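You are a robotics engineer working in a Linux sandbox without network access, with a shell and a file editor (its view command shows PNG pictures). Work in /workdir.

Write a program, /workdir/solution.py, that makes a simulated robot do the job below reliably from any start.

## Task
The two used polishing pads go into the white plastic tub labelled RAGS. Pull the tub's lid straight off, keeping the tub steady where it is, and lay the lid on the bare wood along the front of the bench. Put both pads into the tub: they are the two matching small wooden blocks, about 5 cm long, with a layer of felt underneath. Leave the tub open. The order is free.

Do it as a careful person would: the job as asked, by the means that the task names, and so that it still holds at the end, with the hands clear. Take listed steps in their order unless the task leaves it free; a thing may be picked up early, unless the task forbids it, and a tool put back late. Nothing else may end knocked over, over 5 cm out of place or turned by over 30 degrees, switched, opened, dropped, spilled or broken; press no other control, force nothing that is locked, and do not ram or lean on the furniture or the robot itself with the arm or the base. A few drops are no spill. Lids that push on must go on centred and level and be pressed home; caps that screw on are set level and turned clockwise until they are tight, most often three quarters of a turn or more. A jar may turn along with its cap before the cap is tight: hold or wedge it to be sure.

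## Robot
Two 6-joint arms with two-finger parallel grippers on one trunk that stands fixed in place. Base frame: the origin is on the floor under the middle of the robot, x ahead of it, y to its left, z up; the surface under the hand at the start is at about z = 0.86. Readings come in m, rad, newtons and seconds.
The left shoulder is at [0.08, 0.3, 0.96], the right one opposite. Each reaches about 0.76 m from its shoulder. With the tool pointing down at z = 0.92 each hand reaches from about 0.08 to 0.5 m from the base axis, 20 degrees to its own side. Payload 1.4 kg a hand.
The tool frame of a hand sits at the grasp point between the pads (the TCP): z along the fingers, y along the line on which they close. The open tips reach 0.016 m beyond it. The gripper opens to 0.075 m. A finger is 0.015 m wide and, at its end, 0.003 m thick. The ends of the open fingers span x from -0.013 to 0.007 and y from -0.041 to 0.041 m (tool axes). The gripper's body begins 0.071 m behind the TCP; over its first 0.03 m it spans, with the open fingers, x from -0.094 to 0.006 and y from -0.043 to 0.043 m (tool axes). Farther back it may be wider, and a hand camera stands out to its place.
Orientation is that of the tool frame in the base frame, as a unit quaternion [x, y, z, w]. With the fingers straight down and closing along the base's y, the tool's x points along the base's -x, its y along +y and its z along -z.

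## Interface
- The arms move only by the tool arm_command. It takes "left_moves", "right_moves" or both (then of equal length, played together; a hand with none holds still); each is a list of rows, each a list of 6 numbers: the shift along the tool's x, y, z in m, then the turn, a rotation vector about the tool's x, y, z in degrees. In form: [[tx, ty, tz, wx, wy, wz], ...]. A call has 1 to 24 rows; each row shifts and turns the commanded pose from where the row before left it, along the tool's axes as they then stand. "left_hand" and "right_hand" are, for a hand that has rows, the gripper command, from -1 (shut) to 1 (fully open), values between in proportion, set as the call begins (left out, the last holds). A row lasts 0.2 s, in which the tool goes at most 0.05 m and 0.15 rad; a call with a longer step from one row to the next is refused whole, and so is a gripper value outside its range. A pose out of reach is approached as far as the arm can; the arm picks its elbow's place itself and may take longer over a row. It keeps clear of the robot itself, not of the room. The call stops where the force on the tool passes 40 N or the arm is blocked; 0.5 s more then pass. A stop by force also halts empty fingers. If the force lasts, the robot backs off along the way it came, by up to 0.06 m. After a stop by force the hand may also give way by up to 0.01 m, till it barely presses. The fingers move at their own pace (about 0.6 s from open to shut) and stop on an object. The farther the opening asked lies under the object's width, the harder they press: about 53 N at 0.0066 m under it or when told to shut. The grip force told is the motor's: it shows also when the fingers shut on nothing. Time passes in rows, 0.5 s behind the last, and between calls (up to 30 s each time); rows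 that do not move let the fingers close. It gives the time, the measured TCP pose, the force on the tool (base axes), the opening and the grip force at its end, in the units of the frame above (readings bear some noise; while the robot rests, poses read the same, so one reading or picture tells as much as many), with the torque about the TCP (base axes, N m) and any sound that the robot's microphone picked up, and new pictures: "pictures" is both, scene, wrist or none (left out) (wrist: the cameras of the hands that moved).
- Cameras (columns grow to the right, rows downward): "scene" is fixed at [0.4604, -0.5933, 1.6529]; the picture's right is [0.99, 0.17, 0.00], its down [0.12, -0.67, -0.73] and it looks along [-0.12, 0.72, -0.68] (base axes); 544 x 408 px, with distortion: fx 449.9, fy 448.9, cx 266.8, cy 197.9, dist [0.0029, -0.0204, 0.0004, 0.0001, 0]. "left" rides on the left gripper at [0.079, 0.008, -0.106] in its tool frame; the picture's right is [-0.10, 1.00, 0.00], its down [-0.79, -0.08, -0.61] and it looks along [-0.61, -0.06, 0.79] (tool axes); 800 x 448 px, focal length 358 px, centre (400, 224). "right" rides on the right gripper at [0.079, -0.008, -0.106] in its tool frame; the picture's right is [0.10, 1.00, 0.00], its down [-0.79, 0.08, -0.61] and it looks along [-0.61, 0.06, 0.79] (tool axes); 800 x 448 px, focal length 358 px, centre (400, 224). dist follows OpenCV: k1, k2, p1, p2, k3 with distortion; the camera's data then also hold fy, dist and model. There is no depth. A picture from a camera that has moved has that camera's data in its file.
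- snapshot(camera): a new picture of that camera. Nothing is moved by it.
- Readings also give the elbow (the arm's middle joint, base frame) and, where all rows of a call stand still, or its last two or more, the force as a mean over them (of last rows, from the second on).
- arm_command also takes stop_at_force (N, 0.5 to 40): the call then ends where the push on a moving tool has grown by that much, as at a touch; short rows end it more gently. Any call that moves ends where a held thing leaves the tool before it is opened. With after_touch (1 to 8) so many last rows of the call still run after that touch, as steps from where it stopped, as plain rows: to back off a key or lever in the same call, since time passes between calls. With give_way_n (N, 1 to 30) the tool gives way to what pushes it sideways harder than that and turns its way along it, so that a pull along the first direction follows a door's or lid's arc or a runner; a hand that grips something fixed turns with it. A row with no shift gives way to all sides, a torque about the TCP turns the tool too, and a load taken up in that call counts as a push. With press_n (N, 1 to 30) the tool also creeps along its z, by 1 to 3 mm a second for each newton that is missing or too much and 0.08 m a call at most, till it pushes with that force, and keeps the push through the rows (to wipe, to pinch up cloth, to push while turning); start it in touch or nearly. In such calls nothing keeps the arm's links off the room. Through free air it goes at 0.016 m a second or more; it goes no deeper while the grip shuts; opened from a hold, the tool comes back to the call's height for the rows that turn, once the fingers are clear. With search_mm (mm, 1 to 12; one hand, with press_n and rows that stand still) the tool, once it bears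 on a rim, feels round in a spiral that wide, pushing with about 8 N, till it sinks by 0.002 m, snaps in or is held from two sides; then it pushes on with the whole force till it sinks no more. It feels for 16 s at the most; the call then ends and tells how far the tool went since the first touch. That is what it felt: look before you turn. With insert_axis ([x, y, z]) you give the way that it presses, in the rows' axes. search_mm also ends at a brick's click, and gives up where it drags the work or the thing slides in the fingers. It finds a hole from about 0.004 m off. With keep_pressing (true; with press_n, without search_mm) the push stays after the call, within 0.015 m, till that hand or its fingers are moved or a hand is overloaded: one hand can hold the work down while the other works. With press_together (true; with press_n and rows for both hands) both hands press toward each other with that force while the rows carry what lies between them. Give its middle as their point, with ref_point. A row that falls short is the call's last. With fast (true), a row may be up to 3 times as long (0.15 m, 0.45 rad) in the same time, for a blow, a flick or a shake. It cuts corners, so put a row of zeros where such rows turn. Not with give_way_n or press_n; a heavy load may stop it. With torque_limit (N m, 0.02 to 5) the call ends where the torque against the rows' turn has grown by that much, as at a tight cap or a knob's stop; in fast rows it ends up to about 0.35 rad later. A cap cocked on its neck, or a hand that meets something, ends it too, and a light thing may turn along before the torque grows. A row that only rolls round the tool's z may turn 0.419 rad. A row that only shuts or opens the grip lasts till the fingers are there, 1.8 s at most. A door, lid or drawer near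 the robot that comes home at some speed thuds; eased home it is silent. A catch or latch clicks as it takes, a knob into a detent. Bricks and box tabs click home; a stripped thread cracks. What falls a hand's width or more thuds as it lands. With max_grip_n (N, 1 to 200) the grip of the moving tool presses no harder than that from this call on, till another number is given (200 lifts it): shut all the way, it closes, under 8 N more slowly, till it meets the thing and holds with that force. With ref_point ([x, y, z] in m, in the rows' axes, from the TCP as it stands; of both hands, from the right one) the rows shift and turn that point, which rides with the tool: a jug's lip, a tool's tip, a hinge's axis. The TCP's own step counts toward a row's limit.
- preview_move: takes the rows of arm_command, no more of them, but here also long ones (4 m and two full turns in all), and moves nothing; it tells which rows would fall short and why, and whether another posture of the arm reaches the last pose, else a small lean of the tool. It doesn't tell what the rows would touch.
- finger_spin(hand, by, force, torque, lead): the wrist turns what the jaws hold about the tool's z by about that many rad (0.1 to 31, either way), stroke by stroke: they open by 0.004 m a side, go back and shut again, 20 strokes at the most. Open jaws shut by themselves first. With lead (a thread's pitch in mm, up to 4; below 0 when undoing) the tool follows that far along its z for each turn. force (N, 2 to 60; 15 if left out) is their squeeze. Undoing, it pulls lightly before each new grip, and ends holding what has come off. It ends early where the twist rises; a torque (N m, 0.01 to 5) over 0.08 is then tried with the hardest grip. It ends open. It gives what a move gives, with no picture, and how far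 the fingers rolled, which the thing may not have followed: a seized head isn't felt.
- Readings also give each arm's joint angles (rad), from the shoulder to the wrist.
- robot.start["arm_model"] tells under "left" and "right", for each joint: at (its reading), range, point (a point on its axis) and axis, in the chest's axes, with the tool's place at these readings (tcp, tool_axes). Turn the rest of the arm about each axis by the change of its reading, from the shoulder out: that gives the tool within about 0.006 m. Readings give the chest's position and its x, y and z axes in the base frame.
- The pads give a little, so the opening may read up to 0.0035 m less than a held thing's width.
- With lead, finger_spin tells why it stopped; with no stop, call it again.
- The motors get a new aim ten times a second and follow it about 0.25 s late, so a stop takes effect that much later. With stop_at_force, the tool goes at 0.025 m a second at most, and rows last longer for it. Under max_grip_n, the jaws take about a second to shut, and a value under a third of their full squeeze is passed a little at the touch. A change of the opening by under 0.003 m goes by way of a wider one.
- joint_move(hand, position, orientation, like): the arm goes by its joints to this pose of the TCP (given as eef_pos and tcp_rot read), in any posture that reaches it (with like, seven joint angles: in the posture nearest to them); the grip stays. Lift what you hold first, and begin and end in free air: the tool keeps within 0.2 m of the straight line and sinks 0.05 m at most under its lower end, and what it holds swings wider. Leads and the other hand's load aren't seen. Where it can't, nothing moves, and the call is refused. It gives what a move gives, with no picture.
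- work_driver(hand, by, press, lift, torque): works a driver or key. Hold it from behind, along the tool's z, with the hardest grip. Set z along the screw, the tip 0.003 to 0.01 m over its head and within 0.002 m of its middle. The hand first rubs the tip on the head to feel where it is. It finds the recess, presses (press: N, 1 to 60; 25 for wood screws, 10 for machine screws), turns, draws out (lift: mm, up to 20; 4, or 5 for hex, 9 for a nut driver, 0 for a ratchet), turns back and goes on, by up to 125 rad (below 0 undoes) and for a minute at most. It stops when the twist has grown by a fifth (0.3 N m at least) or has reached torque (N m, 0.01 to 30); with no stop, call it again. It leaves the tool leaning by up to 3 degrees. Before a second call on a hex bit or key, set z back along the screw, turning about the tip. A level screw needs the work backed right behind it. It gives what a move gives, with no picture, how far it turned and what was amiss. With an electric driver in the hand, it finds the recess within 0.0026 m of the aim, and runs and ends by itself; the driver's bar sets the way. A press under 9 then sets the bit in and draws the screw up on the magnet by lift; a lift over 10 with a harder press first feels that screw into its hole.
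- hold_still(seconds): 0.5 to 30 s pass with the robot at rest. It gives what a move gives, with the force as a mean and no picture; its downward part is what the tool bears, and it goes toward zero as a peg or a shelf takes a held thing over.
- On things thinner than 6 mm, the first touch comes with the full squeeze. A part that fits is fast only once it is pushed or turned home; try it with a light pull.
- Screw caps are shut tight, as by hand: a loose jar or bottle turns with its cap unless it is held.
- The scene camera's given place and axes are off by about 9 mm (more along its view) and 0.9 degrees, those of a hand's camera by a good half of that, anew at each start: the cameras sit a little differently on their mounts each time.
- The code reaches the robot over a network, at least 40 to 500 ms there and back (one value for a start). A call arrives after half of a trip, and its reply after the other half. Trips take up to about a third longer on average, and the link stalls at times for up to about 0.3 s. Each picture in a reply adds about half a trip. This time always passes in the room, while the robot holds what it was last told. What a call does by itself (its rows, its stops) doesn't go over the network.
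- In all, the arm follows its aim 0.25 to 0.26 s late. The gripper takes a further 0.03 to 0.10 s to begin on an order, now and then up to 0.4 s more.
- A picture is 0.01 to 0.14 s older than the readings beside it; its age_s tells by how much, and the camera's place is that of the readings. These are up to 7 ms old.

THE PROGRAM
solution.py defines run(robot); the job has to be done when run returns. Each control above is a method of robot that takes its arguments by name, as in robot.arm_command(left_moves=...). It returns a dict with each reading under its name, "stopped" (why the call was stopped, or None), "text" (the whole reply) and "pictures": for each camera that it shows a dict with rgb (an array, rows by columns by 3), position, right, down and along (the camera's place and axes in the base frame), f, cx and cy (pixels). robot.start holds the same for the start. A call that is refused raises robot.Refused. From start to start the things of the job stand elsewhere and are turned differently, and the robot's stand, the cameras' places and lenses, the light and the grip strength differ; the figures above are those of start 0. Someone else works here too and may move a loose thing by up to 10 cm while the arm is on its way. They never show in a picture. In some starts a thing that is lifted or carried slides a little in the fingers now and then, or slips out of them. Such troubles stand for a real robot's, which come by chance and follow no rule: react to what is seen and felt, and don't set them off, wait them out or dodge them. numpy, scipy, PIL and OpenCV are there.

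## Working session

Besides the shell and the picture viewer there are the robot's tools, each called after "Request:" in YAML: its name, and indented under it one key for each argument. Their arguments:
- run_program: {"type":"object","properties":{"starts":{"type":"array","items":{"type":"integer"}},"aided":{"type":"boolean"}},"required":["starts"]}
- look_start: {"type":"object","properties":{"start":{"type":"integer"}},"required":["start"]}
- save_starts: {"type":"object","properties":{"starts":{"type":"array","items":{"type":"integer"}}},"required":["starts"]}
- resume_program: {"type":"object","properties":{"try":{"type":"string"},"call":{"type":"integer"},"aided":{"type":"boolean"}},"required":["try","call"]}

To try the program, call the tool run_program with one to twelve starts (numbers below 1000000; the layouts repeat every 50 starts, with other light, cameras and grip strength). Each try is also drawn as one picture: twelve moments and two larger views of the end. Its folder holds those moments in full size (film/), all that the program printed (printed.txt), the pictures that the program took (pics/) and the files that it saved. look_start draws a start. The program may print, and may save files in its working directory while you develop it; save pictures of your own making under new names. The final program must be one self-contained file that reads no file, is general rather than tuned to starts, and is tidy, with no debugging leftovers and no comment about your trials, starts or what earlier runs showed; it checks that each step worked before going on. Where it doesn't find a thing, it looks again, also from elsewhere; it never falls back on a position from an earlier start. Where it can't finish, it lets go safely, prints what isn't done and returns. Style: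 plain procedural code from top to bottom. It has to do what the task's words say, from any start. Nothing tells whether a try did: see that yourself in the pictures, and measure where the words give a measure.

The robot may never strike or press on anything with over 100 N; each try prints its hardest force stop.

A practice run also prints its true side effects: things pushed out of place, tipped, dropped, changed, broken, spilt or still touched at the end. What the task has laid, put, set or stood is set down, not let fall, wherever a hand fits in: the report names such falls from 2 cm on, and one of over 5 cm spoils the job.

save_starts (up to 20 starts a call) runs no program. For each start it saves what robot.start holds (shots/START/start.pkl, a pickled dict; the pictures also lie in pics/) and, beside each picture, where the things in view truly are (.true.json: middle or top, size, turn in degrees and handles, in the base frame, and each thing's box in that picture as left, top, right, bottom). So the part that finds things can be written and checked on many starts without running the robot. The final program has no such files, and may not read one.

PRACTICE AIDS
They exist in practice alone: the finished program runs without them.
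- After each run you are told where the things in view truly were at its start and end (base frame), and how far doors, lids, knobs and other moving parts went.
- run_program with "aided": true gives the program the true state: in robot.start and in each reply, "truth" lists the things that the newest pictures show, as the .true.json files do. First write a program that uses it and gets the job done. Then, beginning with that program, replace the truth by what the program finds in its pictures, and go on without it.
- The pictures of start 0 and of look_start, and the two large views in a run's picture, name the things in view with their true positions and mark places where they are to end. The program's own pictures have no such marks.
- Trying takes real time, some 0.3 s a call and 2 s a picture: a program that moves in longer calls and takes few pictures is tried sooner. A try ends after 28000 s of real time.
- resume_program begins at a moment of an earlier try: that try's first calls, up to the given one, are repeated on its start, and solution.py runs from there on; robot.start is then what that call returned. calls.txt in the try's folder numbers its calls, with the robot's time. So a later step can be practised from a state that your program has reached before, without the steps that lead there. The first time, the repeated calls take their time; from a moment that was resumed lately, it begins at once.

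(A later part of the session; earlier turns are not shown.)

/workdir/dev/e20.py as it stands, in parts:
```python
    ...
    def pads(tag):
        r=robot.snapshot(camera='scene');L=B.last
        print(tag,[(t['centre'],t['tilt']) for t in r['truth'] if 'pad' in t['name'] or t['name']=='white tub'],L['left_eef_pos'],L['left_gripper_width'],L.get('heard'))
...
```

```bash
mkdir -p /workdir/src; cd /workdir/src; cat > a_geometry.py <<'E'
"""Open the RAGS tub, lay its lid on the bare wood and put the two polishing pads into it.

The tub is wider than a gripper opens, so both hands steady it by pressing on opposite walls.
One of them eases the lid up from under its brim, pinches it and lifts it straight off.
"""
from types import SimpleNamespace

import cv2
import numpy as np
from scipy.spatial.transform import Rotation

UP = np.array([0.0, 0.0, 1.0])
BENCH = 0.86
STRIP_DEPTH = 0.24
TUB_HALF = np.array([0.064, 0.047])
TUB_HEIGHT = 0.15
RIM = BENCH + TUB_HEIGHT
LID_HALF = np.array([0.068, 0.050])
LID_THICKNESS = 0.007
PAD_SIZE = np.array([0.052, 0.032, 0.028])

SIDE = {"left": 1, "right": -1}
OTHER = {"left": "right", "right": "left"}
FULL_OPENING = 0.075
TIP = np.array([0.002, 0.0, 0.0155])
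WRIST_TO_TCP = np.array([0.044, 0.0, 0.1663])
LINKS = np.array([0.264, 0.2523, 0.074])
ELBOW_BEND = 0.2404
JOINT_LOW = np.array([-2.5, -1.536, 0.035, -1.536, -1.536, -2.06])
JOINT_HIGH = np.array([2.5, 2.06, 3.05, 1.536, 1.536, 2.06])
JOINT_STIFFNESS = np.array([80.0, 80.0, 80.0, 10.0, 10.0, 10.0])
JOINT_TORQUE = np.array([12.0, 12.0, 12.0, 1.9, 2.3, 2.0])
JOINT_STICTION = np.array([0.003, 0.009, 0.0045, 0.003, 0.004, 0.004])


class Setback(Exception):
    """A step did not work out; the message says what was seen or felt."""


# ---------------------------------------------------------------- geometry


def spin(axis, angle):
    """Rotation matrices about a coordinate axis (0, 1 or 2) for an array of angles."""
    angle = np.asarray(angle, float)
    i, j = (axis + 1) % 3, (axis + 2) % 3
    R = np.zeros(angle.shape + (3, 3))
    R[..., axis, axis] = 1
    R[..., i, i] = R[..., j, j] = np.cos(angle)
    R[..., j, i] = np.sin(angle)
    R[..., i, j] = -np.sin(angle)
    return R


def turn(vector):
    return Rotation.from_rotvec(vector).as_matrix()


def turn_vector(R):
    return Rotation.from_matrix(R).as_rotvec()


def heading(angle):
    return spin(2, angle)[..., 0]


def wrap(angle, period=2 * np.pi):
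    return (angle + period / 2) % period - period / 2


def length(v):
    return np.linalg.norm(v, axis=-1)


def combinations(*values):
    return [v.ravel() for v in np.meshgrid(*values, indexing="ij")]


def attitude(azimuth, pitch, roll=0.0):
    """Tool axes with the fingers toward azimuth, pitch below level; at roll 0 the camera is underneath."""
    return spin(2, azimuth) @ spin(1, np.pi / 2 + pitch) @ spin(2, roll)


def place(p, R, points):
    """Points given in the frames (p, R), in base axes; p and R may be batches."""
    return p[..., None, :] + points @ np.swapaxes(R, -1, -2)


def on_bench(thing, height=0.0):
    """The point above a thing that stands at (x, y, yaw)."""
    return np.array([thing[0], thing[1], BENCH + height])


def outside(points, thing, half, corner):
    """Signed distance, seen from above, to a rounded rectangle at (x, y, yaw)."""
    d = np.abs((points - on_bench(thing)) @ spin(2, thing[2])[:, :2]) - half + corner
    return length(np.maximum(d, 0)) + np.minimum(d.max(-1), 0) - corner


# ---------------------------------------------------------------- arm model


def arm_pose(hand, q):
    """TCP position, tool axes and the places of shoulder, elbow and both wrist joints."""
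    base = spin(2, q[..., 0])
    pitch = np.cumsum(q[..., 1:4], -1) - [0, ELBOW_BEND, 0]
    links = np.stack([np.sin(pitch), 0 * pitch, np.cos(pitch)], -1) * LINKS[:, None]
    joints = np.concatenate([0 * links[..., :1, :], np.cumsum(links, -2)], -2) + [0.02, 0, 0]
    joints = place(np.array([0.06, 0.3 * SIDE[hand], 0.96]), base, joints)
    R = base @ spin(1, pitch[..., 2]) @ spin(0, q[..., 4]) @ spin(2, q[..., 5])
    return joints[..., 3, :] + R @ WRIST_TO_TCP, R, joints


def arm_angles(hand, p, R):
    """Joint angles for a tool pose; a pose out of reach gives a straight elbow."""
    wrist = p - R @ WRIST_TO_TCP - [0.06, 0.3 * SIDE[hand], 0.96]
    azimuth = np.arctan2(wrist[..., 1], wrist[..., 0])
    M = spin(2, -azimuth) @ R
    pitch = np.arctan2(M[..., 0, 2], M[..., 2, 2]) % (2 * np.pi)
    r = length(wrist[..., :2]) - 0.02 - LINKS[2] * np.sin(pitch)
    z = wrist[..., 2] - LINKS[2] * np.cos(pitch)
    a, b = LINKS[:2]
    bend = np.arccos(np.clip((r * r + z * z - a * a - b * b) / (2 * a * b), -1, 1))
    shoulder = np.arctan2(r, z) - np.arctan2(b * np.sin(bend), a + b * np.cos(bend))
    elbow = bend + ELBOW_BEND
    swing = -np.arcsin(np.clip(M[..., 1, 2], -1, 1))
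    roll = np.arctan2(M[..., 1, 0], M[..., 1, 1])
    return np.stack([azimuth, shoulder, elbow, pitch - shoulder - elbow, swing, roll], -1)


def slack(q):
    """How far, in rad, a posture is from a joint limit or a straight elbow."""
    return np.minimum(np.minimum(q - JOINT_LOW, JOINT_HIGH - q).min(-1), q[..., 2] - ELBOW_BEND - 0.25)


def joint_torques(hand, q, force):
    """The joint torques with which the fingertips exert a force."""
    p, R, joints = arm_pose(hand, q)
    side = spin(2, q[..., 0])[..., 1]
    swing = (R @ spin(2, -q[..., 5]))[..., 0]
    axes = np.stack([0 * side + UP, side, side, side, swing, R[..., 2]], -2)
    pivots = joints[..., [0, 0, 1, 2, 3, 3], :]
    pivots[..., 0, :] = [0.06, 0.3 * SIDE[hand], 0.96]
    levers = (p + R @ TIP)[..., None, :] - pivots
    return (np.cross(axes, levers) * np.asarray(force)[..., None, :]).sum(-1)


def finger_points(opening):
    """Points along the edges of both fingers, tip first, in tool axes."""
    back = np.array([0.0, 0.012, 0.024, 0.036, 0.052, 0.07, 0.086])
    thickness = np.interp(back, [0, 0.028, 0.051, 0.086], [0.003, 0.007, 0.016, 0.027])
    flare = np.interp(back, [0, 0.015, 0.037, 0.086], [-0.004, -0.017, -0.031, -0.09])
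    edges = [(0 * back + 0.008, thickness), (flare, thickness / 2)]
    points = np.array([np.column_stack([x, s * (opening / 2 + y), TIP[2] - back]) for x, y in edges for s in (1, -1)])
    return points.transpose(1, 0, 2).reshape(-1, 3)


def arm_spheres(hand, q, opening, load=()):
    """Centres and radii of spheres that cover the fingers, the hand, its load and the arm."""
    p, R, joints = arm_pose(hand, q)
    body = [[x, y, -0.086, 0.016] for x in (-0.08, -0.044, -0.008) for y in (-0.03, 0.03)]
    body += [[-0.044, 0, -0.125, 0.04], [0.03, 0, -0.12, 0.014], [0.079, 0, -0.112, 0.024]]
    fingers = finger_points(opening)
    tool = np.vstack([np.column_stack([fingers, 0 * fingers[:, 0]]), body, np.reshape(load, (-1, 4))])
    shares = np.array([[0.5, 0.5, 0, 0], [0, 1, 0, 0], [0, 0.75, 0.25, 0], [0, 0.5, 0.5, 0],
                       [0, 0.25, 0.75, 0], [0, 0, 1, 0], [0, 0, 0, 1]])
    motor = joints[..., 3:, :] - 0.055 * (R @ spin(2, -q[..., 5]))[..., None, :, 0]
    centres = np.concatenate([place(p, R, tool[:, :3]), shares @ joints, motor], -2)
    return centres, np.r_[tool[:, 3], 0.04, 0.06, 0.045, 0.04, 0.04, 0.048, 0.042, 0.045]


def room_gap(s, centres, radii):
    """Distance of each sphere from the bench, the things on the mat and the robot's own stand."""
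    x, y, z = np.moveaxis(centres, -1, 0)
    mat = s.strip + STRIP_DEPTH / 2
    gaps = [z - BENCH,
            np.hypot(np.maximum(mat + 0.02 - x, 0), np.maximum(z - BENCH - 0.035, 0)),
            np.hypot(np.maximum(mat + 0.11 - x, 0), np.maximum(z - BENCH - 0.11, 0)),
            np.hypot(x, y) - 0.06]
    return np.min(gaps, 0) - radii


def tub_gap(s, centres, radii, hollow=False):
    """Distance of each sphere from the tub; when hollow, from its wall alone."""
    aside = outside(centres, s.tub, TUB_HALF + (0 if hollow else 0.004), 0.018)
    above = centres[..., 2] - RIM - (0 if hollow else LID_THICKNESS)
    return np.hypot(np.abs(aside) if hollow else np.maximum(aside, 0), np.maximum(above, 0)) - radii


def pads_gap(pads, centres, radii):
    """Distance of each sphere from the given pads."""
    above = np.maximum(centres[..., 2] - BENCH - PAD_SIZE[2], 0)
    gaps = [np.hypot(np.maximum(outside(centres, pad, PAD_SIZE[:2] / 2, 0), 0), above) for pad in pads]
    return np.min(gaps + [1 + above], 0) - radii
E
cat > d_plans.py <<'E'


# ---------------------------------------------------------------- planning

BRACE_HEIGHT = RIM - 0.013
BRACE_OPENING = 0.008
BRACE_FORCE = 14.0
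STAND_OFF = 0.09


def shortfall(value, wanted):
    return np.maximum(1 - value / wanted, 0) ** 2


def wall(s, face):
    """Inward normal of one of the tub's four walls and its distance from the tub's middle."""
    return heading(s.tub[2] + face * np.pi / 2), TUB_HALF[face % 2]


def against_wall(s, face, R, shift, height):
    """TCP positions at which the fingertips just touch a wall, shift to the left of its middle."""
    inward, half = wall(s, face)
    lead = ((finger_points(BRACE_OPENING)[:4] - TIP) @ np.swapaxes(R, -1, -2) @ inward).max(-1)
    tip = on_bench(s.tub, height - BENCH) + shift * np.cross(UP, inward) - (half + lead)[..., None] * inward
    return tip - R @ TIP


def best_push(s, hand, face, shift, spreads):
    """The cost and the tool axes of the best way for a hand to press on a wall."""
    inward = wall(s, face)[0]
    if spreads:
        skew, pitch, roll = combinations(np.radians(np.arange(-30, 31, 5)), [-0.1, -0.05, 0], [1, -1])
        cost = (skew / 0.3) ** 2 + 3 * (pitch + 0.1)
    else:
        skew, pitch, roll = combinations(np.radians(np.arange(-65, 66, 5)), [-0.1, 0, 0.1, 0.2, 0.35], [1, -1])
        cost = (skew / 1.2) ** 2 + pitch ** 2 + 9 * (skew * roll < -0.6)
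    R = attitude(s.tub[2] + face * np.pi / 2 + skew, pitch, roll * np.pi / 2)
    p = against_wall(s, face, R, shift, BRACE_HEIGHT)
    q = arm_angles(hand, p, R)
    q_back = arm_angles(hand, p - STAND_OFF * R[..., 2], R)
    torques = joint_torques(hand, q, BRACE_FORCE * inward)
    cost += 4 * shortfall(slack(q), 0.35) + 2 * shortfall(slack(q_back), 0.25)
    cost += 4 * shortfall(slack(q + torques / JOINT_STIFFNESS), 0.2)
    cost += 20 * np.maximum(np.abs(torques / JOINT_TORQUE).max(-1) - 0.7, 0) ** 2
    for angles in (q, q_back):
        centres, radii = arm_spheres(hand, angles, BRACE_OPENING)
        gap = np.minimum(room_gap(s, centres, radii).min(-1), tub_gap(s, centres, radii)[:, 28:].min(-1))
        cost += 4 * shortfall(gap, 0.025)
    return cost.min(), R[cost.argmin()]


def plan_brace(s, spent):
    """Choose the hand that lifts the lid, its wall, and how both hands meet the tub."""
    plans = []
    for hand in SIDE:
        for face in range(4):
            for share in (-1, -0.5, 0, 0.5, 1):
                shift = share * (TUB_HALF[1 - face % 2] - 0.028)
                cost, R = best_push(s, hand, face, shift, True)
                back_cost, R_back = best_push(s, OTHER[hand], face + 2, -shift, False)
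                cost += back_cost + 0.4 * share ** 2 + spent.count((hand, face))
                holds = {hand: (face, R, shift), OTHER[hand]: (face + 2, R_back, -shift)}
                plans.append(SimpleNamespace(cost=cost, hand=hand, face=face, holds=holds))
    return min(plans, key=lambda plan: plan.cost)
E
cat > /workdir/dev/t12.py <<'E'
exec(open('/workdir/src/a_geometry.py').read());exec(open('/workdir/src/d_plans.py').read())
import time
np.set_printoptions(precision=2,suppress=True,linewidth=170)
print(attitude(0,0,np.pi/2).round(2))
for x,y,st in [(0.46,0.0,.455),(0.46,0.2,.455),(0.53,-0.06,.505),(0.53,0.1,.505),(0.53,0.27,.505),(0.61,0.06,.605),(0.65,0.2,.605)]:
  for yaw in range(0,180,20):
    s=SimpleNamespace(tub=np.array([x,y,np.radians(yaw)]),strip=st);t=time.time()
    P=plan_brace(s,[]);o=f'{x} {y} {yaw:3d} c={P.cost:.2f} {P.hand[0]} az={np.degrees(wrap(s.tub[2]+P.face*np.pi/2)):4.0f}'
    for h,(face,R,sh) in P.holds.items():
        q=arm_angles(h,against_wall(s,face,R,sh,BRACE_HEIGHT),R);u=wall(s,face)[0]
        tq=joint_torques(h,q,u*14)
        o+=f' | sk={np.degrees(np.arcsin(np.cross(u,R[:,2])[2])):3.0f} p={-R[2,2]:5.2f} camx={R[0,0]:4.1f} sh={sh*1000:3.0f} sl={slack(q):.2f},{slack(q+tq/JOINT_STIFFNESS):.2f} T={np.abs(tq/JOINT_TORQUE).max():.2f}'
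    print(o)
print(time.time()-t)
E
python3 /workdir/dev/t12.py
```

```text
[[ 0. -0.  1.]
 [ 1.  0.  0.]
 [-0.  1.  0.]]
0.46 0.0   0 c=1.24 r az=  90 | sk=-15 p=-0.00 camx= 1.0 sh=  0 sl=0.30,0.30 T=0.56 | sk= 20 p=-0.00 camx=-0.9 sh= -0 sl=0.43,0.43 T=0.47
0.46 0.0  20 c=0.55 l az= -70 | sk=  0 p=-0.00 camx=-0.9 sh=  0 sl=0.39,0.39 T=0.32 | sk=-23 p= 0.34 camx=-1.0 sh= -0 sl=0.40,0.30 T=0.56
0.46 0.0  40 c=3.52 l az= -50 | sk= -5 p=-0.00 camx=-0.8 sh= 18 sl=0.31,0.31 T=0.38 | sk=-50 p=-0.00 camx= 1.0 sh=-18 sl=0.41,0.17 T=1.03
0.46 0.0  60 c=2.47 r az=  60 | sk=  0 p=-0.00 camx=-0.9 sh=  0 sl=0.31,0.31 T=0.28 | sk= 45 p=-0.00 camx= 1.0 sh= -0 sl=0.36,0.22 T=0.98
0.46 0.0  80 c=0.86 r az=  80 | sk=-10 p=-0.00 camx=-0.9 sh=  0 sl=0.40,0.40 T=0.40 | sk= 14 p= 0.34 camx=-1.0 sh= -0 sl=0.38,0.30 T=0.52
0.46 0.0 100 c=0.86 l az= -80 | sk= 10 p=-0.00 camx=-0.9 sh=  0 sl=0.40,0.40 T=0.40 | sk=-14 p= 0.34 camx=-1.0 sh= -0 sl=0.38,0.30 T=0.52
0.46 0.0 120 c=2.47 l az= -60 | sk=  0 p=-0.00 camx=-0.9 sh=  0 sl=0.31,0.31 T=0.28 | sk=-45 p=-0.00 camx= 1.0 sh= -0 sl=0.36,0.22 T=0.98
0.46 0.0 140 c=3.52 r az=  50 | sk=  5 p=-0.00 camx=-0.8 sh=-18 sl=0.31,0.31 T=0.38 | sk= 50 p=-0.00 camx= 1.0 sh= 18 sl=0.41,0.17 T=1.03
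0.46 0.0 160 c=0.55 r az=  70 | sk=  0 p=-0.00 camx=-0.9 sh=  0 sl=0.39,0.39 T=0.32 | sk= 23 p= 0.34 camx=-1.0 sh= -0 sl=0.40,0.30 T=0.56
0.46 0.2   0 c=0.33 r az=  90 | sk=  0 p=-0.10 camx=-1.0 sh=  0 sl=0.33,0.33 T=0.47 | sk= 28 p= 0.34 camx=-0.9 sh= -0 sl=0.36,0.26 T=0.47
0.46 0.2  20 c=0.72 r az= 110 | sk=-10 p=-0.05 camx= 1.0 sh=  0 sl=0.38,0.27 T=0.64 | sk=  9 p= 0.34 camx=-0.9 sh= -0 sl=0.36,0.29 T=0.40
0.46 0.2  40 c=1.64 l az= -50 | sk= 10 p=-0.00 camx=-0.6 sh= 18 sl=0.25,0.25 T=0.30 | sk=-30 p=-0.00 camx= 1.0 sh=-18 sl=0.38,0.19 T=0.80
0.46 0.2  60 c=3.97 l az= -30 | sk= -5 p=-0.00 camx=-0.6 sh= 18 sl=0.21,0.21 T=0.38 | sk=-50 p=-0.10 camx= 1.0 sh=-18 sl=0.41,0.17 T=1.02
0.46 0.2  80 c=4.10 r az=  80 | sk=  0 p=-0.10 camx=-1.0 sh=-10 sl=0.38,0.38 T=0.37 | sk= 60 p= 0.10 camx= 0.6 sh= 10 sl=0.37,0.36 T=1.10
0.46 0.2 100 c=0.49 r az= 100 | sk= -5 p=-0.05 camx= 1.0 sh=  0 sl=0.43,0.38 T=0.56 | sk= 23 p= 0.34 camx=-0.8 sh= -0 sl=0.38,0.28 T=0.44
0.46 0.2 120 c=1.87 r az= 120 | sk=-20 p=-0.05 camx= 1.0 sh=  0 sl=0.34,0.19 T=0.70 | sk=  5 p= 0.34 camx=-0.8 sh= -0 sl=0.38,0.33 T=0.35
0.46 0.2 140 c=3.22 l az= -40 | sk=  5 p=-0.00 camx=-0.6 sh= 19 sl=0.21,0.21 T=0.23 | sk=-40 p=-0.10 camx= 1.0 sh=-19 sl=0.37,0.15 T=0.92
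0.46 0.2 160 c=4.83 r az=  70 | sk=  0 p=-0.05 camx=-0.9 sh=  0 sl=0.46,0.46 T=0.28 | sk= 64 p= 0.10 camx= 0.7 sh= -0 sl=0.35,0.33 T=1.12
0.53 -0.06   0 c=0.66 l az= -90 | sk= 10 p=-0.05 camx=-1.0 sh=  0 sl=0.38,0.38 T=0.55 | sk=-25 p=-0.00 camx= 0.9 sh= -0 sl=0.36,0.36 T=0.72
0.53 -0.06  20 c=1.14 l az= -70 | sk= -0 p=-0.05 camx=-0.9 sh= 18 sl=0.42,0.42 T=0.39 | sk=-29 p= 0.20 camx=-1.0 sh=-18 sl=0.25,0.17 T=0.63
0.53 -0.06  40 c=4.36 l az= -50 | sk=  0 p=-0.00 camx=-0.8 sh=  0 sl=0.43,0.43 T=0.28 | sk=-60 p=-0.00 camx= 0.9 sh= -0 sl=0.43,0.17 T=1.10
0.53 -0.06  60 c=1.66 r az=  60 | sk=  0 p=-0.00 camx=-0.9 sh=  0 sl=0.43,0.43 T=0.33 | sk= 40 p=-0.00 camx= 1.0 sh= -0 sl=0.44,0.22 T=0.93
0.53 -0.06  80 c=1.17 r az=  80 | sk=-15 p=-0.00 camx= 0.9 sh=  0 sl=0.34,0.34 T=0.56 | sk= 20 p=-0.00 camx= 1.0 sh= -0 sl=0.44,0.29 T=0.64
0.53 -0.06 100 c=0.49 l az= -80 | sk=  5 p=-0.05 camx=-1.0 sh=  0 sl=0.40,0.40 T=0.47 | sk=-23 p= 0.34 camx=-1.0 sh= -0 sl=0.39,0.30 T=0.59
0.53 -0.06 120 c=3.45 l az= -60 | sk=  0 p=-0.05 camx=-0.9 sh= 10 sl=0.37,0.38 T=0.28 | sk=-50 p=-0.00 camx= 0.9 sh=-10 sl=0.39,0.15 T=1.03
0.53 -0.06 140 c=2.68 r az=  50 | sk=  0 p=-0.00 camx=-0.8 sh=-18 sl=0.40,0.40 T=0.28 | sk= 45 p=-0.00 camx= 1.0 sh= 18 sl=0.38,0.16 T=0.98
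0.53 -0.06 160 c=0.58 r az=  70 | sk= -5 p=-0.00 camx= 0.9 sh=  0 sl=0.33,0.33 T=0.42 | sk= 24 p= 0.20 camx=-1.0 sh= -0 sl=0.35,0.29 T=0.66
0.53 0.1   0 c=0.46 r az=  90 | sk= -5 p=-0.05 camx= 1.0 sh=  0 sl=0.40,0.37 T=0.55 | sk= 24 p= 0.20 camx=-0.9 sh= -0 sl=0.38,0.31 T=0.55
0.53 0.1  20 c=0.77 l az= -70 | sk=  5 p=-0.00 camx= 0.9 sh=  0 sl=0.33,0.33 T=0.44 | sk=-25 p=-0.00 camx= 1.0 sh= -0 sl=0.45,0.28 T=0.72
0.53 0.1  40 c=2.30 l az= -50 | sk=  0 p=-0.00 camx=-0.8 sh=  0 sl=0.37,0.37 T=0.28 | sk=-45 p=-0.00 camx= 1.0 sh= -0 sl=0.45,0.22 T=0.98
0.53 0.1  60 c=3.98 r az=  60 | sk=  0 p=-0.05 camx=-0.9 sh=-10 sl=0.40,0.42 T=0.28 | sk= 55 p=-0.00 camx= 0.9 sh= 10 sl=0.40,0.16 T=1.07
0.53 0.1  80 c=0.46 r az=  80 | sk= -0 p=-0.05 camx=-1.0 sh=  0 sl=0.39,0.40 T=0.46 | sk= 28 p= 0.34 camx=-0.9 sh= -0 sl=0.39,0.29 T=0.58
0.53 0.1 100 c=1.09 r az= 100 | sk=-15 p=-0.05 camx= 1.0 sh=  0 sl=0.40,0.29 T=0.62 | sk= 20 p= 0.20 camx=-0.9 sh= -0 sl=0.43,0.38 T=0.50
0.53 0.1 120 c=1.20 l az= -60 | sk=  5 p=-0.00 camx=-0.8 sh=-19 sl=0.36,0.36 T=0.34 | sk=-29 p= 0.20 camx=-1.0 sh= 19 sl=0.31,0.22 T=0.69
0.53 0.1 140 c=3.85 l az= -40 | sk= -5 p=-0.00 camx=-0.7 sh=  0 sl=0.31,0.31 T=0.38 | sk=-55 p=-0.00 camx= 1.0 sh= -0 sl=0.42,0.18 T=1.07
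0.53 0.1 160 c=2.25 r az=  70 | sk=  0 p=-0.10 camx=-0.9 sh=-18 sl=0.37,0.38 T=0.38 | sk= 45 p=-0.00 camx= 0.9 sh= 18 sl=0.42,0.21 T=0.98
0.53 0.27   0 c=2.47 r az=  90 | sk=  0 p=-0.10 camx= 1.0 sh=-18 sl=0.62,0.56 T=0.57 | sk= 45 p=-0.00 camx= 0.7 sh= 18 sl=0.35,0.18 T=0.98
0.53 0.27  20 c=0.54 r az= 110 | sk= -5 p=-0.10 camx= 1.0 sh= 18 sl=0.33,0.24 T=0.72 | sk= 19 p= 0.34 camx=-0.8 sh=-18 sl=0.39,0.31 T=0.48
0.53 0.27  40 c=1.61 l az= -50 | sk= 10 p=-0.00 camx=-0.6 sh=-18 sl=0.35,0.35 T=0.38 | sk=-30 p=-0.00 camx= 1.0 sh= 18 sl=0.40,0.22 T=0.83
0.53 0.27  60 c=3.68 l az= -30 | sk= -5 p=-0.00 camx=-0.6 sh=-36 sl=0.28,0.28 T=0.38 | sk=-50 p=-0.10 camx= 1.0 sh= 36 sl=0.37,0.16 T=1.02
0.53 0.27  80 c=4.01 r az=  80 | sk=  0 p=-0.10 camx=-1.0 sh=  0 sl=0.39,0.39 T=0.42 | sk= 60 p=-0.00 camx= 0.6 sh= -0 sl=0.33,0.22 T=1.10
0.53 0.27 100 c=0.31 r az= 100 | sk=  0 p=-0.10 camx= 1.0 sh=  0 sl=0.40,0.33 T=0.66 | sk= 28 p= 0.34 camx=-0.8 sh= -0 sl=0.38,0.27 T=0.53
0.53 0.27 120 c=1.78 r az= 120 | sk=-20 p=-0.10 camx= 1.0 sh= 10 sl=0.39,0.24 T=0.80 | sk=  9 p= 0.34 camx=-0.8 sh=-10 sl=0.38,0.31 T=0.45
0.53 0.27 140 c=2.75 l az= -40 | sk=  5 p=-0.00 camx=-0.6 sh=-10 sl=0.31,0.31 T=0.31 | sk=-45 p=-0.00 camx= 1.0 sh= 10 sl=0.30,0.25 T=0.98
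0.53 0.27 160 c=4.96 r az=  70 | sk=  0 p=-0.10 camx=-0.9 sh=  0 sl=0.43,0.43 T=0.29 | sk= 65 p=-0.00 camx= 0.7 sh= -0 sl=0.35,0.15 T=1.12
0.61 0.06   0 c=0.61 r az=  90 | sk=-10 p=-0.05 camx= 1.0 sh=  0 sl=0.43,0.32 T=0.64 | sk= 20 p= 0.20 camx=-0.9 sh= -0 sl=0.38,0.33 T=0.64
0.61 0.06  20 c=0.58 l az= -70 | sk=  5 p=-0.05 camx=-0.9 sh=-18 sl=0.39,0.39 T=0.49 | sk=-30 p= 0.10 camx=-1.0 sh= 18 sl=0.36,0.29 T=0.73
0.61 0.06  40 c=2.75 l az= -50 | sk= -0 p=-0.05 camx=-0.8 sh=  0 sl=0.43,0.44 T=0.31 | sk=-50 p=-0.10 camx= 1.0 sh= -0 sl=0.44,0.20 T=1.02
0.61 0.06  60 c=3.24 r az=  60 | sk=  0 p=-0.10 camx=-0.9 sh=-10 sl=0.39,0.39 T=0.36 | sk= 50 p=-0.00 camx= 0.9 sh= 10 sl=0.38,0.14 T=1.03
0.61 0.06  80 c=0.41 r az=  80 | sk= -0 p=-0.05 camx= 1.0 sh=  0 sl=0.41,0.34 T=0.56 | sk= 29 p= 0.20 camx=-0.9 sh= -0 sl=0.35,0.26 T=0.68
0.61 0.06 100 c=1.04 l az= -80 | sk= 10 p=-0.00 camx= 0.9 sh=  0 sl=0.36,0.25 T=0.58 | sk=-20 p=-0.00 camx= 1.0 sh= -0 sl=0.39,0.24 T=0.70
0.61 0.06 120 c=1.58 l az= -60 | sk=  0 p=-0.05 camx=-0.9 sh=  0 sl=0.40,0.41 T=0.42 | sk=-40 p=-0.00 camx= 1.0 sh= -0 sl=0.39,0.18 T=0.93
0.61 0.06 140 c=4.14 l az= -40 | sk=  0 p=-0.00 camx=-0.6 sh=  0 sl=0.44,0.44 T=0.28 | sk=-60 p=-0.10 camx= 1.0 sh= -0 sl=0.42,0.17 T=1.09
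0.61 0.06 160 c=1.46 r az=  70 | sk=  0 p=-0.10 camx=-0.9 sh=  0 sl=0.34,0.35 T=0.46 | sk= 40 p=-0.00 camx= 0.9 sh= -0 sl=0.39,0.18 T=0.93
0.65 0.2   0 c=0.56 r az=  90 | sk= -5 p=-0.10 camx= 1.0 sh= 18 sl=0.42,0.42 T=0.67 | sk= 29 p= 0.20 camx=-0.9 sh=-18 sl=0.31,0.23 T=0.67
0.65 0.2  20 c=1.69 l az= -70 | sk= 15 p=-0.05 camx=-0.8 sh=-18 sl=0.35,0.34 T=0.59 | sk=-30 p=-0.00 camx= 1.0 sh= 18 sl=0.39,0.39 T=0.83
0.65 0.2  40 c=2.99 l az= -50 | sk= -0 p=-0.05 camx=-0.8 sh=-36 sl=0.40,0.41 T=0.41 | sk=-45 p=-0.00 camx= 1.0 sh= 36 sl=0.23,0.24 T=0.98
0.65 0.2  60 c=4.70 r az=  60 | sk=  0 p=-0.10 camx=-0.9 sh=-10 sl=0.42,0.43 T=0.32 | sk= 65 p=-0.00 camx= 0.8 sh= 10 sl=0.42,0.16 T=1.12
0.65 0.2  80 c=2.28 r az=  80 | sk=  0 p=-0.10 camx= 1.0 sh=  0 sl=0.55,0.55 T=0.58 | sk= 45 p=-0.00 camx= 0.8 sh= -0 sl=0.38,0.16 T=0.98
0.65 0.2 100 c=1.22 r az= 100 | sk=-15 p=-0.10 camx= 1.0 sh= 10 sl=0.30,0.30 T=0.77 | sk= 24 p= 0.20 camx=-0.8 sh=-10 sl=0.36,0.30 T=0.65
0.65 0.2 120 c=2.43 l az= -60 | sk= 10 p=-0.05 camx=-0.8 sh=-19 sl=0.39,0.39 T=0.52 | sk=-40 p=-0.00 camx= 1.0 sh= 19 sl=0.28,0.28 T=0.93
0.65 0.2 140 c=10.32 r az=  50 | sk=  0 p=-0.10 camx=-0.8 sh=-18 sl=0.45,0.46 T=0.27 | sk= 65 p=-0.00 camx= 0.9 sh= 18 sl=0.26,0.00 T=1.12
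0.65 0.2 160 c=3.38 r az=  70 | sk=  0 p=-0.10 camx= 0.9 sh=  0 sl=0.57,0.57 T=0.45 | sk= 55 p=-0.00 camx= 0.8 sh= -0 sl=0.42,0.18 T=1.07
0.2494349479675293
```

```bash
cd /workdir/src; python3 - <<'E'
s=open('d_plans.py').read()
s=s.replace("[-0.1, -0.05, 0], [1, -1])\n        cost = (skew / 0.3) ** 2 + 3 * (pitch + 0.1)","[-0.1, -0.07], [1, -1])\n        cost = (skew / 0.3) ** 2 + 10 * (pitch + 0.1)")
s=s.replace("9 * (skew * roll < -0.6)","9 * (skew * roll > 0.6)")
s=s.replace("""    q_back = arm_angles(hand, p - STAND_OFF * R[..., 2], R)
""","""    q_back = arm_angles(hand, *stood_off(p, R, STAND_OFF))
""")
s=s.replace("4 * shortfall(slack(q), 0.35) + 2 * shortfall(slack(q_back), 0.25)","4 * shortfall(slack(q), 0.3) + 2 * shortfall(slack(q_back), 0.2)")
s=s.replace("def best_push(",'''def stood_off(p, R, distance):
    """The pose that far back from a wall, level where the fingers would point upward."""
    azimuth = np.arctan2(R[..., 1, 2], R[..., 0, 2])
    level = attitude(azimuth, np.maximum(-np.arcsin(R[..., 2, 2]), 0), np.sign(R[..., 2, 1]) * np.pi / 2)
    return p - distance * level[..., 2], level


def best_push(''')
open('d_plans.py','w').write(s)
E
python3 /workdir/dev/t12.py | head -49
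```

```text
[[ 0. -0.  1.]
 [ 1.  0.  0.]
 [-0.  1.  0.]]
0.46 0.0   0 c=1.39 r az=  90 | sk=-15 p=-0.07 camx=-1.0 sh=-18 sl=0.25,0.25 T=0.49 | sk= 15 p=-0.00 camx= 1.0 sh= 18 sl=0.33,0.33 T=0.56
0.46 0.0  20 c=1.03 l az= -70 | sk=  0 p=-0.07 camx=-0.9 sh= 18 sl=0.20,0.22 T=0.34 | sk=-24 p= 0.20 camx=-1.0 sh=-18 sl=0.29,0.22 T=0.58
0.46 0.0  40 c=2.41 l az= -50 | sk=-10 p=-0.07 camx=-0.9 sh= 36 sl=0.16,0.18 T=0.46 | sk=-44 p= 0.20 camx=-1.0 sh=-36 sl=0.32,0.18 T=0.62
0.46 0.0  60 c=2.40 r az=  60 | sk=  5 p=-0.07 camx=-0.9 sh=-10 sl=0.13,0.15 T=0.36 | sk= 39 p= 0.20 camx=-1.0 sh= 10 sl=0.33,0.21 T=0.59
0.46 0.0  80 c=1.54 r az=  80 | sk=-10 p=-0.07 camx=-0.9 sh=-10 sl=0.18,0.19 T=0.41 | sk= 20 p= 0.20 camx=-1.0 sh= 10 sl=0.32,0.27 T=0.53
0.46 0.0 100 c=1.54 l az= -80 | sk= 10 p=-0.07 camx=-0.9 sh= 10 sl=0.18,0.19 T=0.41 | sk=-20 p= 0.20 camx=-1.0 sh=-10 sl=0.32,0.27 T=0.53
0.46 0.0 120 c=2.40 l az= -60 | sk= -5 p=-0.07 camx=-0.9 sh= 10 sl=0.13,0.15 T=0.36 | sk=-39 p= 0.20 camx=-1.0 sh=-10 sl=0.33,0.21 T=0.59
0.46 0.0 140 c=2.41 r az=  50 | sk= 10 p=-0.07 camx=-0.9 sh=-36 sl=0.16,0.18 T=0.46 | sk= 44 p= 0.20 camx=-1.0 sh= 36 sl=0.32,0.18 T=0.62
0.46 0.0 160 c=1.03 r az=  70 | sk=  0 p=-0.07 camx=-0.9 sh=-18 sl=0.20,0.22 T=0.34 | sk= 24 p= 0.20 camx=-1.0 sh= 18 sl=0.29,0.22 T=0.58
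0.46 0.2   0 c=0.31 r az=  90 | sk=  0 p=-0.10 camx=-1.0 sh=  0 sl=0.33,0.33 T=0.47 | sk= 28 p= 0.34 camx=-0.9 sh= -0 sl=0.36,0.26 T=0.47
0.46 0.2  20 c=0.48 r az= 110 | sk=-10 p=-0.10 camx= 1.0 sh=  0 sl=0.32,0.28 T=0.64 | sk=  9 p= 0.34 camx=-0.9 sh= -0 sl=0.36,0.29 T=0.40
0.46 0.2  40 c=3.26 r az= 130 | sk=-30 p=-0.10 camx= 1.0 sh=  0 sl=0.38,0.20 T=0.80 | sk= 10 p= 0.10 camx=-0.6 sh= -0 sl=0.44,0.45 T=0.28
0.46 0.2  60 c=0.89 r az=  60 | sk=  0 p=-0.10 camx=-0.9 sh=  0 sl=0.29,0.32 T=0.27 | sk= 54 p= 0.34 camx=-0.9 sh= -0 sl=0.36,0.23 T=0.71
0.46 0.2  80 c=0.54 r az=  80 | sk=  0 p=-0.10 camx=-1.0 sh=  0 sl=0.38,0.38 T=0.36 | sk= 37 p= 0.34 camx=-0.9 sh= -0 sl=0.35,0.24 T=0.49
0.46 0.2 100 c=0.35 r az= 100 | sk= -5 p=-0.10 camx= 1.0 sh=  0 sl=0.29,0.31 T=0.56 | sk= 23 p= 0.34 camx=-0.8 sh= -0 sl=0.38,0.28 T=0.44
0.46 0.2 120 c=1.55 r az= 120 | sk=-20 p=-0.10 camx= 1.0 sh=  0 sl=0.32,0.20 T=0.70 | sk= 15 p= 0.20 camx=-0.7 sh= -0 sl=0.39,0.37 T=0.35
0.46 0.2 140 c=1.19 r az=  50 | sk=  0 p=-0.10 camx=-0.8 sh=-18 sl=0.30,0.34 T=0.28 | sk= 58 p= 0.34 camx=-0.9 sh= 18 sl=0.36,0.23 T=0.76
0.46 0.2 160 c=0.65 r az=  70 | sk=  0 p=-0.10 camx=-0.9 sh=  0 sl=0.38,0.41 T=0.27 | sk= 46 p= 0.34 camx=-0.9 sh= -0 sl=0.37,0.24 T=0.57
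0.53 -0.06   0 c=0.47 l az= -90 | sk= 10 p=-0.10 camx=-1.0 sh=  0 sl=0.27,0.28 T=0.55 | sk=-15 p= 0.20 camx=-1.0 sh= -0 sl=0.30,0.27 T=0.55
0.53 -0.06  20 c=0.31 l az= -70 | sk=  0 p=-0.10 camx=-0.9 sh=  0 sl=0.33,0.35 T=0.37 | sk=-34 p= 0.20 camx=-1.0 sh= -0 sl=0.31,0.20 T=0.61
0.53 -0.06  40 c=0.97 l az= -50 | sk= -5 p=-0.10 camx=-0.8 sh=  0 sl=0.25,0.28 T=0.37 | sk=-50 p= 0.34 camx=-1.0 sh= -0 sl=0.43,0.27 T=0.67
0.53 -0.06  60 c=0.95 r az=  60 | sk=  0 p=-0.07 camx=-0.9 sh=-10 sl=0.22,0.24 T=0.35 | sk= 34 p= 0.20 camx=-1.0 sh= 10 sl=0.33,0.23 T=0.70
0.53 -0.06  80 c=1.28 r az=  80 | sk=-15 p=-0.07 camx=-0.9 sh=  0 sl=0.26,0.26 T=0.49 | sk= 20 p=-0.00 camx= 1.0 sh= -0 sl=0.44,0.29 T=0.64
0.53 -0.06 100 c=0.31 l az= -80 | sk= -0 p=-0.10 camx=-1.0 sh=  0 sl=0.26,0.27 T=0.47 | sk=-29 p= 0.20 camx=-0.9 sh= -0 sl=0.35,0.26 T=0.59
0.53 -0.06 120 c=0.71 l az= -60 | sk=  0 p=-0.10 camx=-0.9 sh=  0 sl=0.24,0.27 T=0.27 | sk=-42 p= 0.34 camx=-1.0 sh= -0 sl=0.40,0.27 T=0.61
0.53 -0.06 140 c=1.12 r az=  50 | sk=  5 p=-0.07 camx=-0.8 sh=-18 sl=0.24,0.26 T=0.37 | sk= 45 p= 0.10 camx=-1.0 sh= 18 sl=0.33,0.19 T=0.71
0.53 -0.06 160 c=0.62 r az=  70 | sk= -5 p=-0.07 camx=-0.9 sh=  0 sl=0.26,0.28 T=0.42 | sk= 24 p= 0.20 camx=-1.0 sh= -0 sl=0.35,0.29 T=0.66
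0.53 0.1   0 c=0.29 r az=  90 | sk= -5 p=-0.10 camx=-1.0 sh=  0 sl=0.26,0.27 T=0.55 | sk= 20 p= 0.20 camx=-0.9 sh= -0 sl=0.30,0.25 T=0.55
0.53 0.1  20 c=0.93 l az= -70 | sk= 10 p=-0.07 camx=-0.9 sh= 18 sl=0.26,0.27 T=0.46 | sk=-25 p=-0.00 camx=-1.0 sh=-18 sl=0.37,0.32 T=0.70
0.53 0.1  40 c=1.27 l az= -50 | sk= -5 p=-0.07 camx=-0.8 sh= 18 sl=0.21,0.23 T=0.36 | sk=-45 p=-0.00 camx=-1.0 sh=-18 sl=0.38,0.25 T=0.74
0.53 0.1  60 c=0.66 r az=  60 | sk=  0 p=-0.10 camx=-0.9 sh=  0 sl=0.29,0.32 T=0.27 | sk= 46 p= 0.34 camx=-0.9 sh= -0 sl=0.41,0.26 T=0.62
0.53 0.1  80 c=0.30 r az=  80 | sk=  0 p=-0.10 camx=-1.0 sh=  0 sl=0.30,0.31 T=0.46 | sk= 29 p= 0.20 camx=-0.9 sh= -0 sl=0.28,0.19 T=0.58
0.53 0.1 100 c=0.99 r az= 100 | sk=-15 p=-0.10 camx= 1.0 sh=  0 sl=0.24,0.25 T=0.62 | sk= 20 p=-0.00 camx= 0.9 sh= -0 sl=0.31,0.31 T=0.64
0.53 0.1 120 c=1.26 l az= -60 | sk=  0 p=-0.07 camx=-0.9 sh= 10 sl=0.19,0.21 T=0.37 | sk=-35 p= 0.10 camx=-1.0 sh=-10 sl=0.35,0.26 T=0.72
0.53 0.1 140 c=0.81 r az=  50 | sk=  0 p=-0.10 camx=-0.8 sh=  0 sl=0.28,0.31 T=0.27 | sk= 50 p= 0.34 camx=-1.0 sh= -0 sl=0.38,0.24 T=0.62
0.53 0.1 160 c=0.40 r az=  70 | sk=  0 p=-0.10 camx=-0.9 sh=  0 sl=0.38,0.38 T=0.36 | sk= 39 p= 0.20 camx=-0.9 sh= -0 sl=0.31,0.19 T=0.60
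0.53 0.27   0 c=0.46 r az=  90 | sk=  0 p=-0.10 camx= 1.0 sh=  0 sl=0.61,0.58 T=0.55 | sk= 37 p= 0.34 camx=-0.8 sh= -0 sl=0.40,0.28 T=0.55
0.53 0.27  20 c=0.45 r az= 110 | sk= -5 p=-0.10 camx= 1.0 sh= 18 sl=0.33,0.24 T=0.72 | sk= 24 p= 0.20 camx=-0.7 sh=-18 sl=0.34,0.28 T=0.48
0.53 0.27  40 c=3.25 r az= 130 | sk=-25 p=-0.10 camx= 1.0 sh= 36 sl=0.31,0.15 T=0.81 | sk=  5 p= 0.20 camx=-0.7 sh=-36 sl=0.38,0.39 T=0.36
0.53 0.27  60 c=1.25 r az=  60 | sk=  0 p=-0.10 camx=-0.9 sh=-10 sl=0.45,0.46 T=0.27 | sk= 58 p= 0.34 camx=-0.8 sh= 10 sl=0.37,0.23 T=0.75
0.53 0.27  80 c=0.65 r az=  80 | sk=  0 p=-0.10 camx=-1.0 sh=  0 sl=0.39,0.39 T=0.42 | sk= 46 p= 0.34 camx=-0.8 sh= -0 sl=0.39,0.25 T=0.60
0.53 0.27 100 c=0.31 r az= 100 | sk=  0 p=-0.10 camx= 1.0 sh=  0 sl=0.40,0.33 T=0.66 | sk= 28 p= 0.34 camx=-0.8 sh= -0 sl=0.38,0.27 T=0.53
0.53 0.27 120 c=1.71 r az= 120 | sk=-20 p=-0.10 camx= 1.0 sh=  0 sl=0.31,0.24 T=0.81 | sk= 15 p= 0.20 camx=-0.7 sh= -0 sl=0.31,0.28 T=0.46
0.53 0.27 140 c=11.32 l az= -40 | sk=  5 p=-0.07 camx=-0.6 sh=-19 sl=0.05,0.06 T=0.30 | sk=-65 p=-0.00 camx=-1.0 sh= 19 sl=0.07,0.07 T=0.88
0.53 0.27 160 c=0.76 r az=  70 | sk=  0 p=-0.10 camx=-0.9 sh=  0 sl=0.43,0.43 T=0.29 | sk= 50 p= 0.34 camx=-0.8 sh= -0 sl=0.37,0.23 T=0.65
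0.61 0.06   0 c=0.31 r az=  90 | sk= -5 p=-0.10 camx= 1.0 sh=  0 sl=0.34,0.25 T=0.64 | sk= 20 p=-0.00 camx= 0.9 sh= -0 sl=0.39,0.25 T=0.64Exception ignored on flushing sys.stdout:
BrokenPipeError: [Errno 32] Broken pipe
```

```bash
cd /workdir/src; python3 - <<'E'
s=open('d_plans.py').read()
s=s.replace("np.arange(-65, 66, 5)), [-0.1, 0, 0.1, 0.2, 0.35]","np.arange(-78, 79, 6)), [-0.1, 0, 0.1, 0.2, 0.3, 0.4, 0.5]")
s=s.replace("cost = (skew / 1.2) ** 2 + pitch ** 2 + 9 * (skew * roll > 0.6)","cost = (skew / 1.15) ** 4 + 2 * pitch ** 2 + 9 * (skew * roll > 0.6) + 9 * (pitch > np.cos(skew))")
open('d_plans.py','w').write(s)
E
cat > /workdir/dev/t13.py <<'E'
exec(open('/workdir/src/a_geometry.py').read());exec(open('/workdir/src/d_plans.py').read())
from multiprocessing import Pool
def one(a):
    x,y=a;c=[]
    for yaw in range(0,180,10):
        s=SimpleNamespace(tub=np.array([x,y,np.radians(yaw)]),strip=0.455 if x<0.49 else 0.505 if x<0.59 else 0.605)
        c.append(plan_brace(s,[]).cost)
    return f'{x} {y:5.2f} '+' '.join(f'{v:4.1f}' for v in c)
with Pool(2) as p:
    for o in p.map(one,[(x,y) for x in (0.40,0.45,0.52,0.58,0.66) for y in (-0.15,0,0.12,0.2,0.27,0.35)]): print(o)
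E
OMP_NUM_THREADS=1 python3 /workdir/dev/t13.py
```

```text
0.4 -0.15  0.2  0.5  0.8  1.3  1.8  2.2  2.5  1.2  0.5  0.5  0.7  1.0  1.6  2.3  2.8  2.0  0.9  0.3
0.4  0.00  2.7  2.6  3.1  4.3  6.1  8.2  6.8  5.5  4.9  5.0  4.9  5.5  6.8  8.2  6.1  4.3  3.1  2.6
0.4  0.12  0.4  0.6  1.4  2.7  2.9  3.0  2.0  1.3  0.8  0.6  0.8  1.7  3.1  2.3  2.2  1.5  0.9  0.6
0.4  0.20  0.3  0.2  0.6  1.2  2.5  2.1  1.6  0.9  0.5  0.3  0.3  0.7  1.7  2.9  1.6  1.2  0.7  0.4
0.4  0.27  0.5  0.3  0.2  0.5  1.5  3.4  1.8  1.2  0.9  0.6  0.3  0.3  0.7  1.8  3.8  1.7  1.1  0.7
0.4  0.35  0.9  0.6  0.3  0.3  1.1  2.7  6.7  2.2  1.3  0.9  0.6  0.5  0.4  1.2  3.0  5.8  1.8  1.2
0.45 -0.15  0.2  0.3  0.4  0.8  1.3  1.8  2.5  1.2  0.5  0.2  0.3  0.6  1.0  1.6  2.1  2.2  1.0  0.4
0.45  0.00  1.5  1.0  1.1  1.6  2.6  4.1  2.8  1.9  1.8  2.2  1.8  1.9  2.8  4.1  2.6  1.6  1.1  1.0
0.45  0.12  0.2  0.5  1.4  2.7  2.0  1.8  1.1  0.7  0.4  0.3  0.7  1.7  2.2  1.8  1.3  0.9  0.5  0.2
0.45  0.20  0.2  0.2  0.4  1.4  3.1  1.7  0.9  0.6  0.3  0.3  0.3  0.5  1.5  2.3  1.3  0.9  0.5  0.3
0.45  0.27  0.3  0.3  0.3  0.8  2.1  4.1  1.6  0.9  0.6  0.4  0.3  0.3  0.9  2.3  2.7  1.3  0.9  0.6
0.45  0.35  0.6  0.3  0.4  0.7  1.8  3.9  4.2  1.7  1.0  0.6  0.5  0.3  0.8  2.4 11.9  3.1  1.4  0.9
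0.52 -0.15  0.1  0.2  0.3  0.6  0.9  1.6  2.3  1.1  0.4  0.1  0.2  0.4  0.6  1.2  1.6  1.4  0.9  0.2
0.52  0.00  0.9  0.3  0.3  0.6  1.0  1.4  0.7  0.4  0.6  1.3  0.6  0.4  0.7  1.4  1.0  0.6  0.3  0.3
0.52  0.12  0.2  0.4  1.2  1.0  1.3  1.0  0.6  0.3  0.2  0.2  0.6  1.5  1.7  1.3  0.9  0.5  0.3  0.2
0.52  0.20  0.2  0.2  0.5  1.6  2.2  1.3  0.9  0.5  0.3  0.2  0.2  0.8  2.0  2.6  1.2  0.9  0.5  0.3
0.52  0.27  0.3  0.2  0.3  1.1  2.8  3.3  1.2  0.9  0.5  0.3  0.2  0.4  1.4  3.5  1.8  1.2  0.7  0.5
0.52  0.35  0.5  0.5  1.0  2.6  9.1 11.2  3.2  1.2  0.9  0.5  0.5  1.4  3.9 10.7  6.3  1.8  1.2  0.7
0.58 -0.15  0.1  0.2  0.4  0.6  1.3  1.4  0.7  1.2  0.4  0.1  0.2  0.4  0.9  1.2  1.1  0.6  1.0  0.4
0.58  0.00  0.9  0.2  0.1  0.2  0.5  0.7  0.2  0.1  0.4  1.1  0.4  0.1  0.2  0.7  0.5  0.2  0.1  0.2
0.58  0.12  0.1  0.4  0.5  0.5  0.8  1.4  0.6  0.3  0.2  0.2  0.6  0.8  0.7  1.1  1.2  0.5  0.3  0.2
0.58  0.20  0.2  0.1  0.9  1.0  1.6  1.8  0.9  0.6  0.3  0.2  0.2  1.0  1.2  2.2  1.8  0.9  0.5  0.2
0.58  0.27  0.2  0.3  0.8  2.1  3.4  3.4  1.9  0.9  0.5  0.2  0.3  1.3  2.9  4.5  3.4  1.2  0.9  0.5
0.58  0.35  1.3  2.2  4.8  7.9 18.2 15.2  3.3  1.2  1.1  1.3  2.9  8.5 21.3 37.0 10.9  3.9  1.5  1.2
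0.66 -0.15  0.1  0.2  0.3  1.0  2.5  4.7  2.3  1.0  0.8  0.2  0.2  0.5  1.3  3.0  3.2  1.0  0.8  0.5
0.66  0.00  0.6  0.2  0.3  0.6  1.4  2.4  0.9  0.4  0.2  0.8  0.2  0.4  0.9  2.4  1.4  0.6  0.3  0.2
0.66  0.12  0.1  0.7  0.5  1.1  2.4  2.8  1.0  0.3  0.2  0.1  0.9  0.8  1.5  4.2  2.2  1.0  0.3  0.1
0.66  0.20  0.3  0.8  1.5  2.3  4.6  3.8  1.8  0.7  0.3  0.3  1.3  1.9  3.7  9.4  3.0  1.6  0.5  0.3
0.66  0.27  1.4  3.1  5.0 10.2 19.7  6.8  2.7  1.4  0.9  1.9  4.5  7.6 32.8 21.4  5.2  2.4  1.1  0.9
0.66  0.35 34.2 35.3 37.3 36.8 37.8 43.7 38.0 35.8 34.3 34.2 35.4 38.0 37.6 40.9 43.7 36.6 35.0 34.3
```

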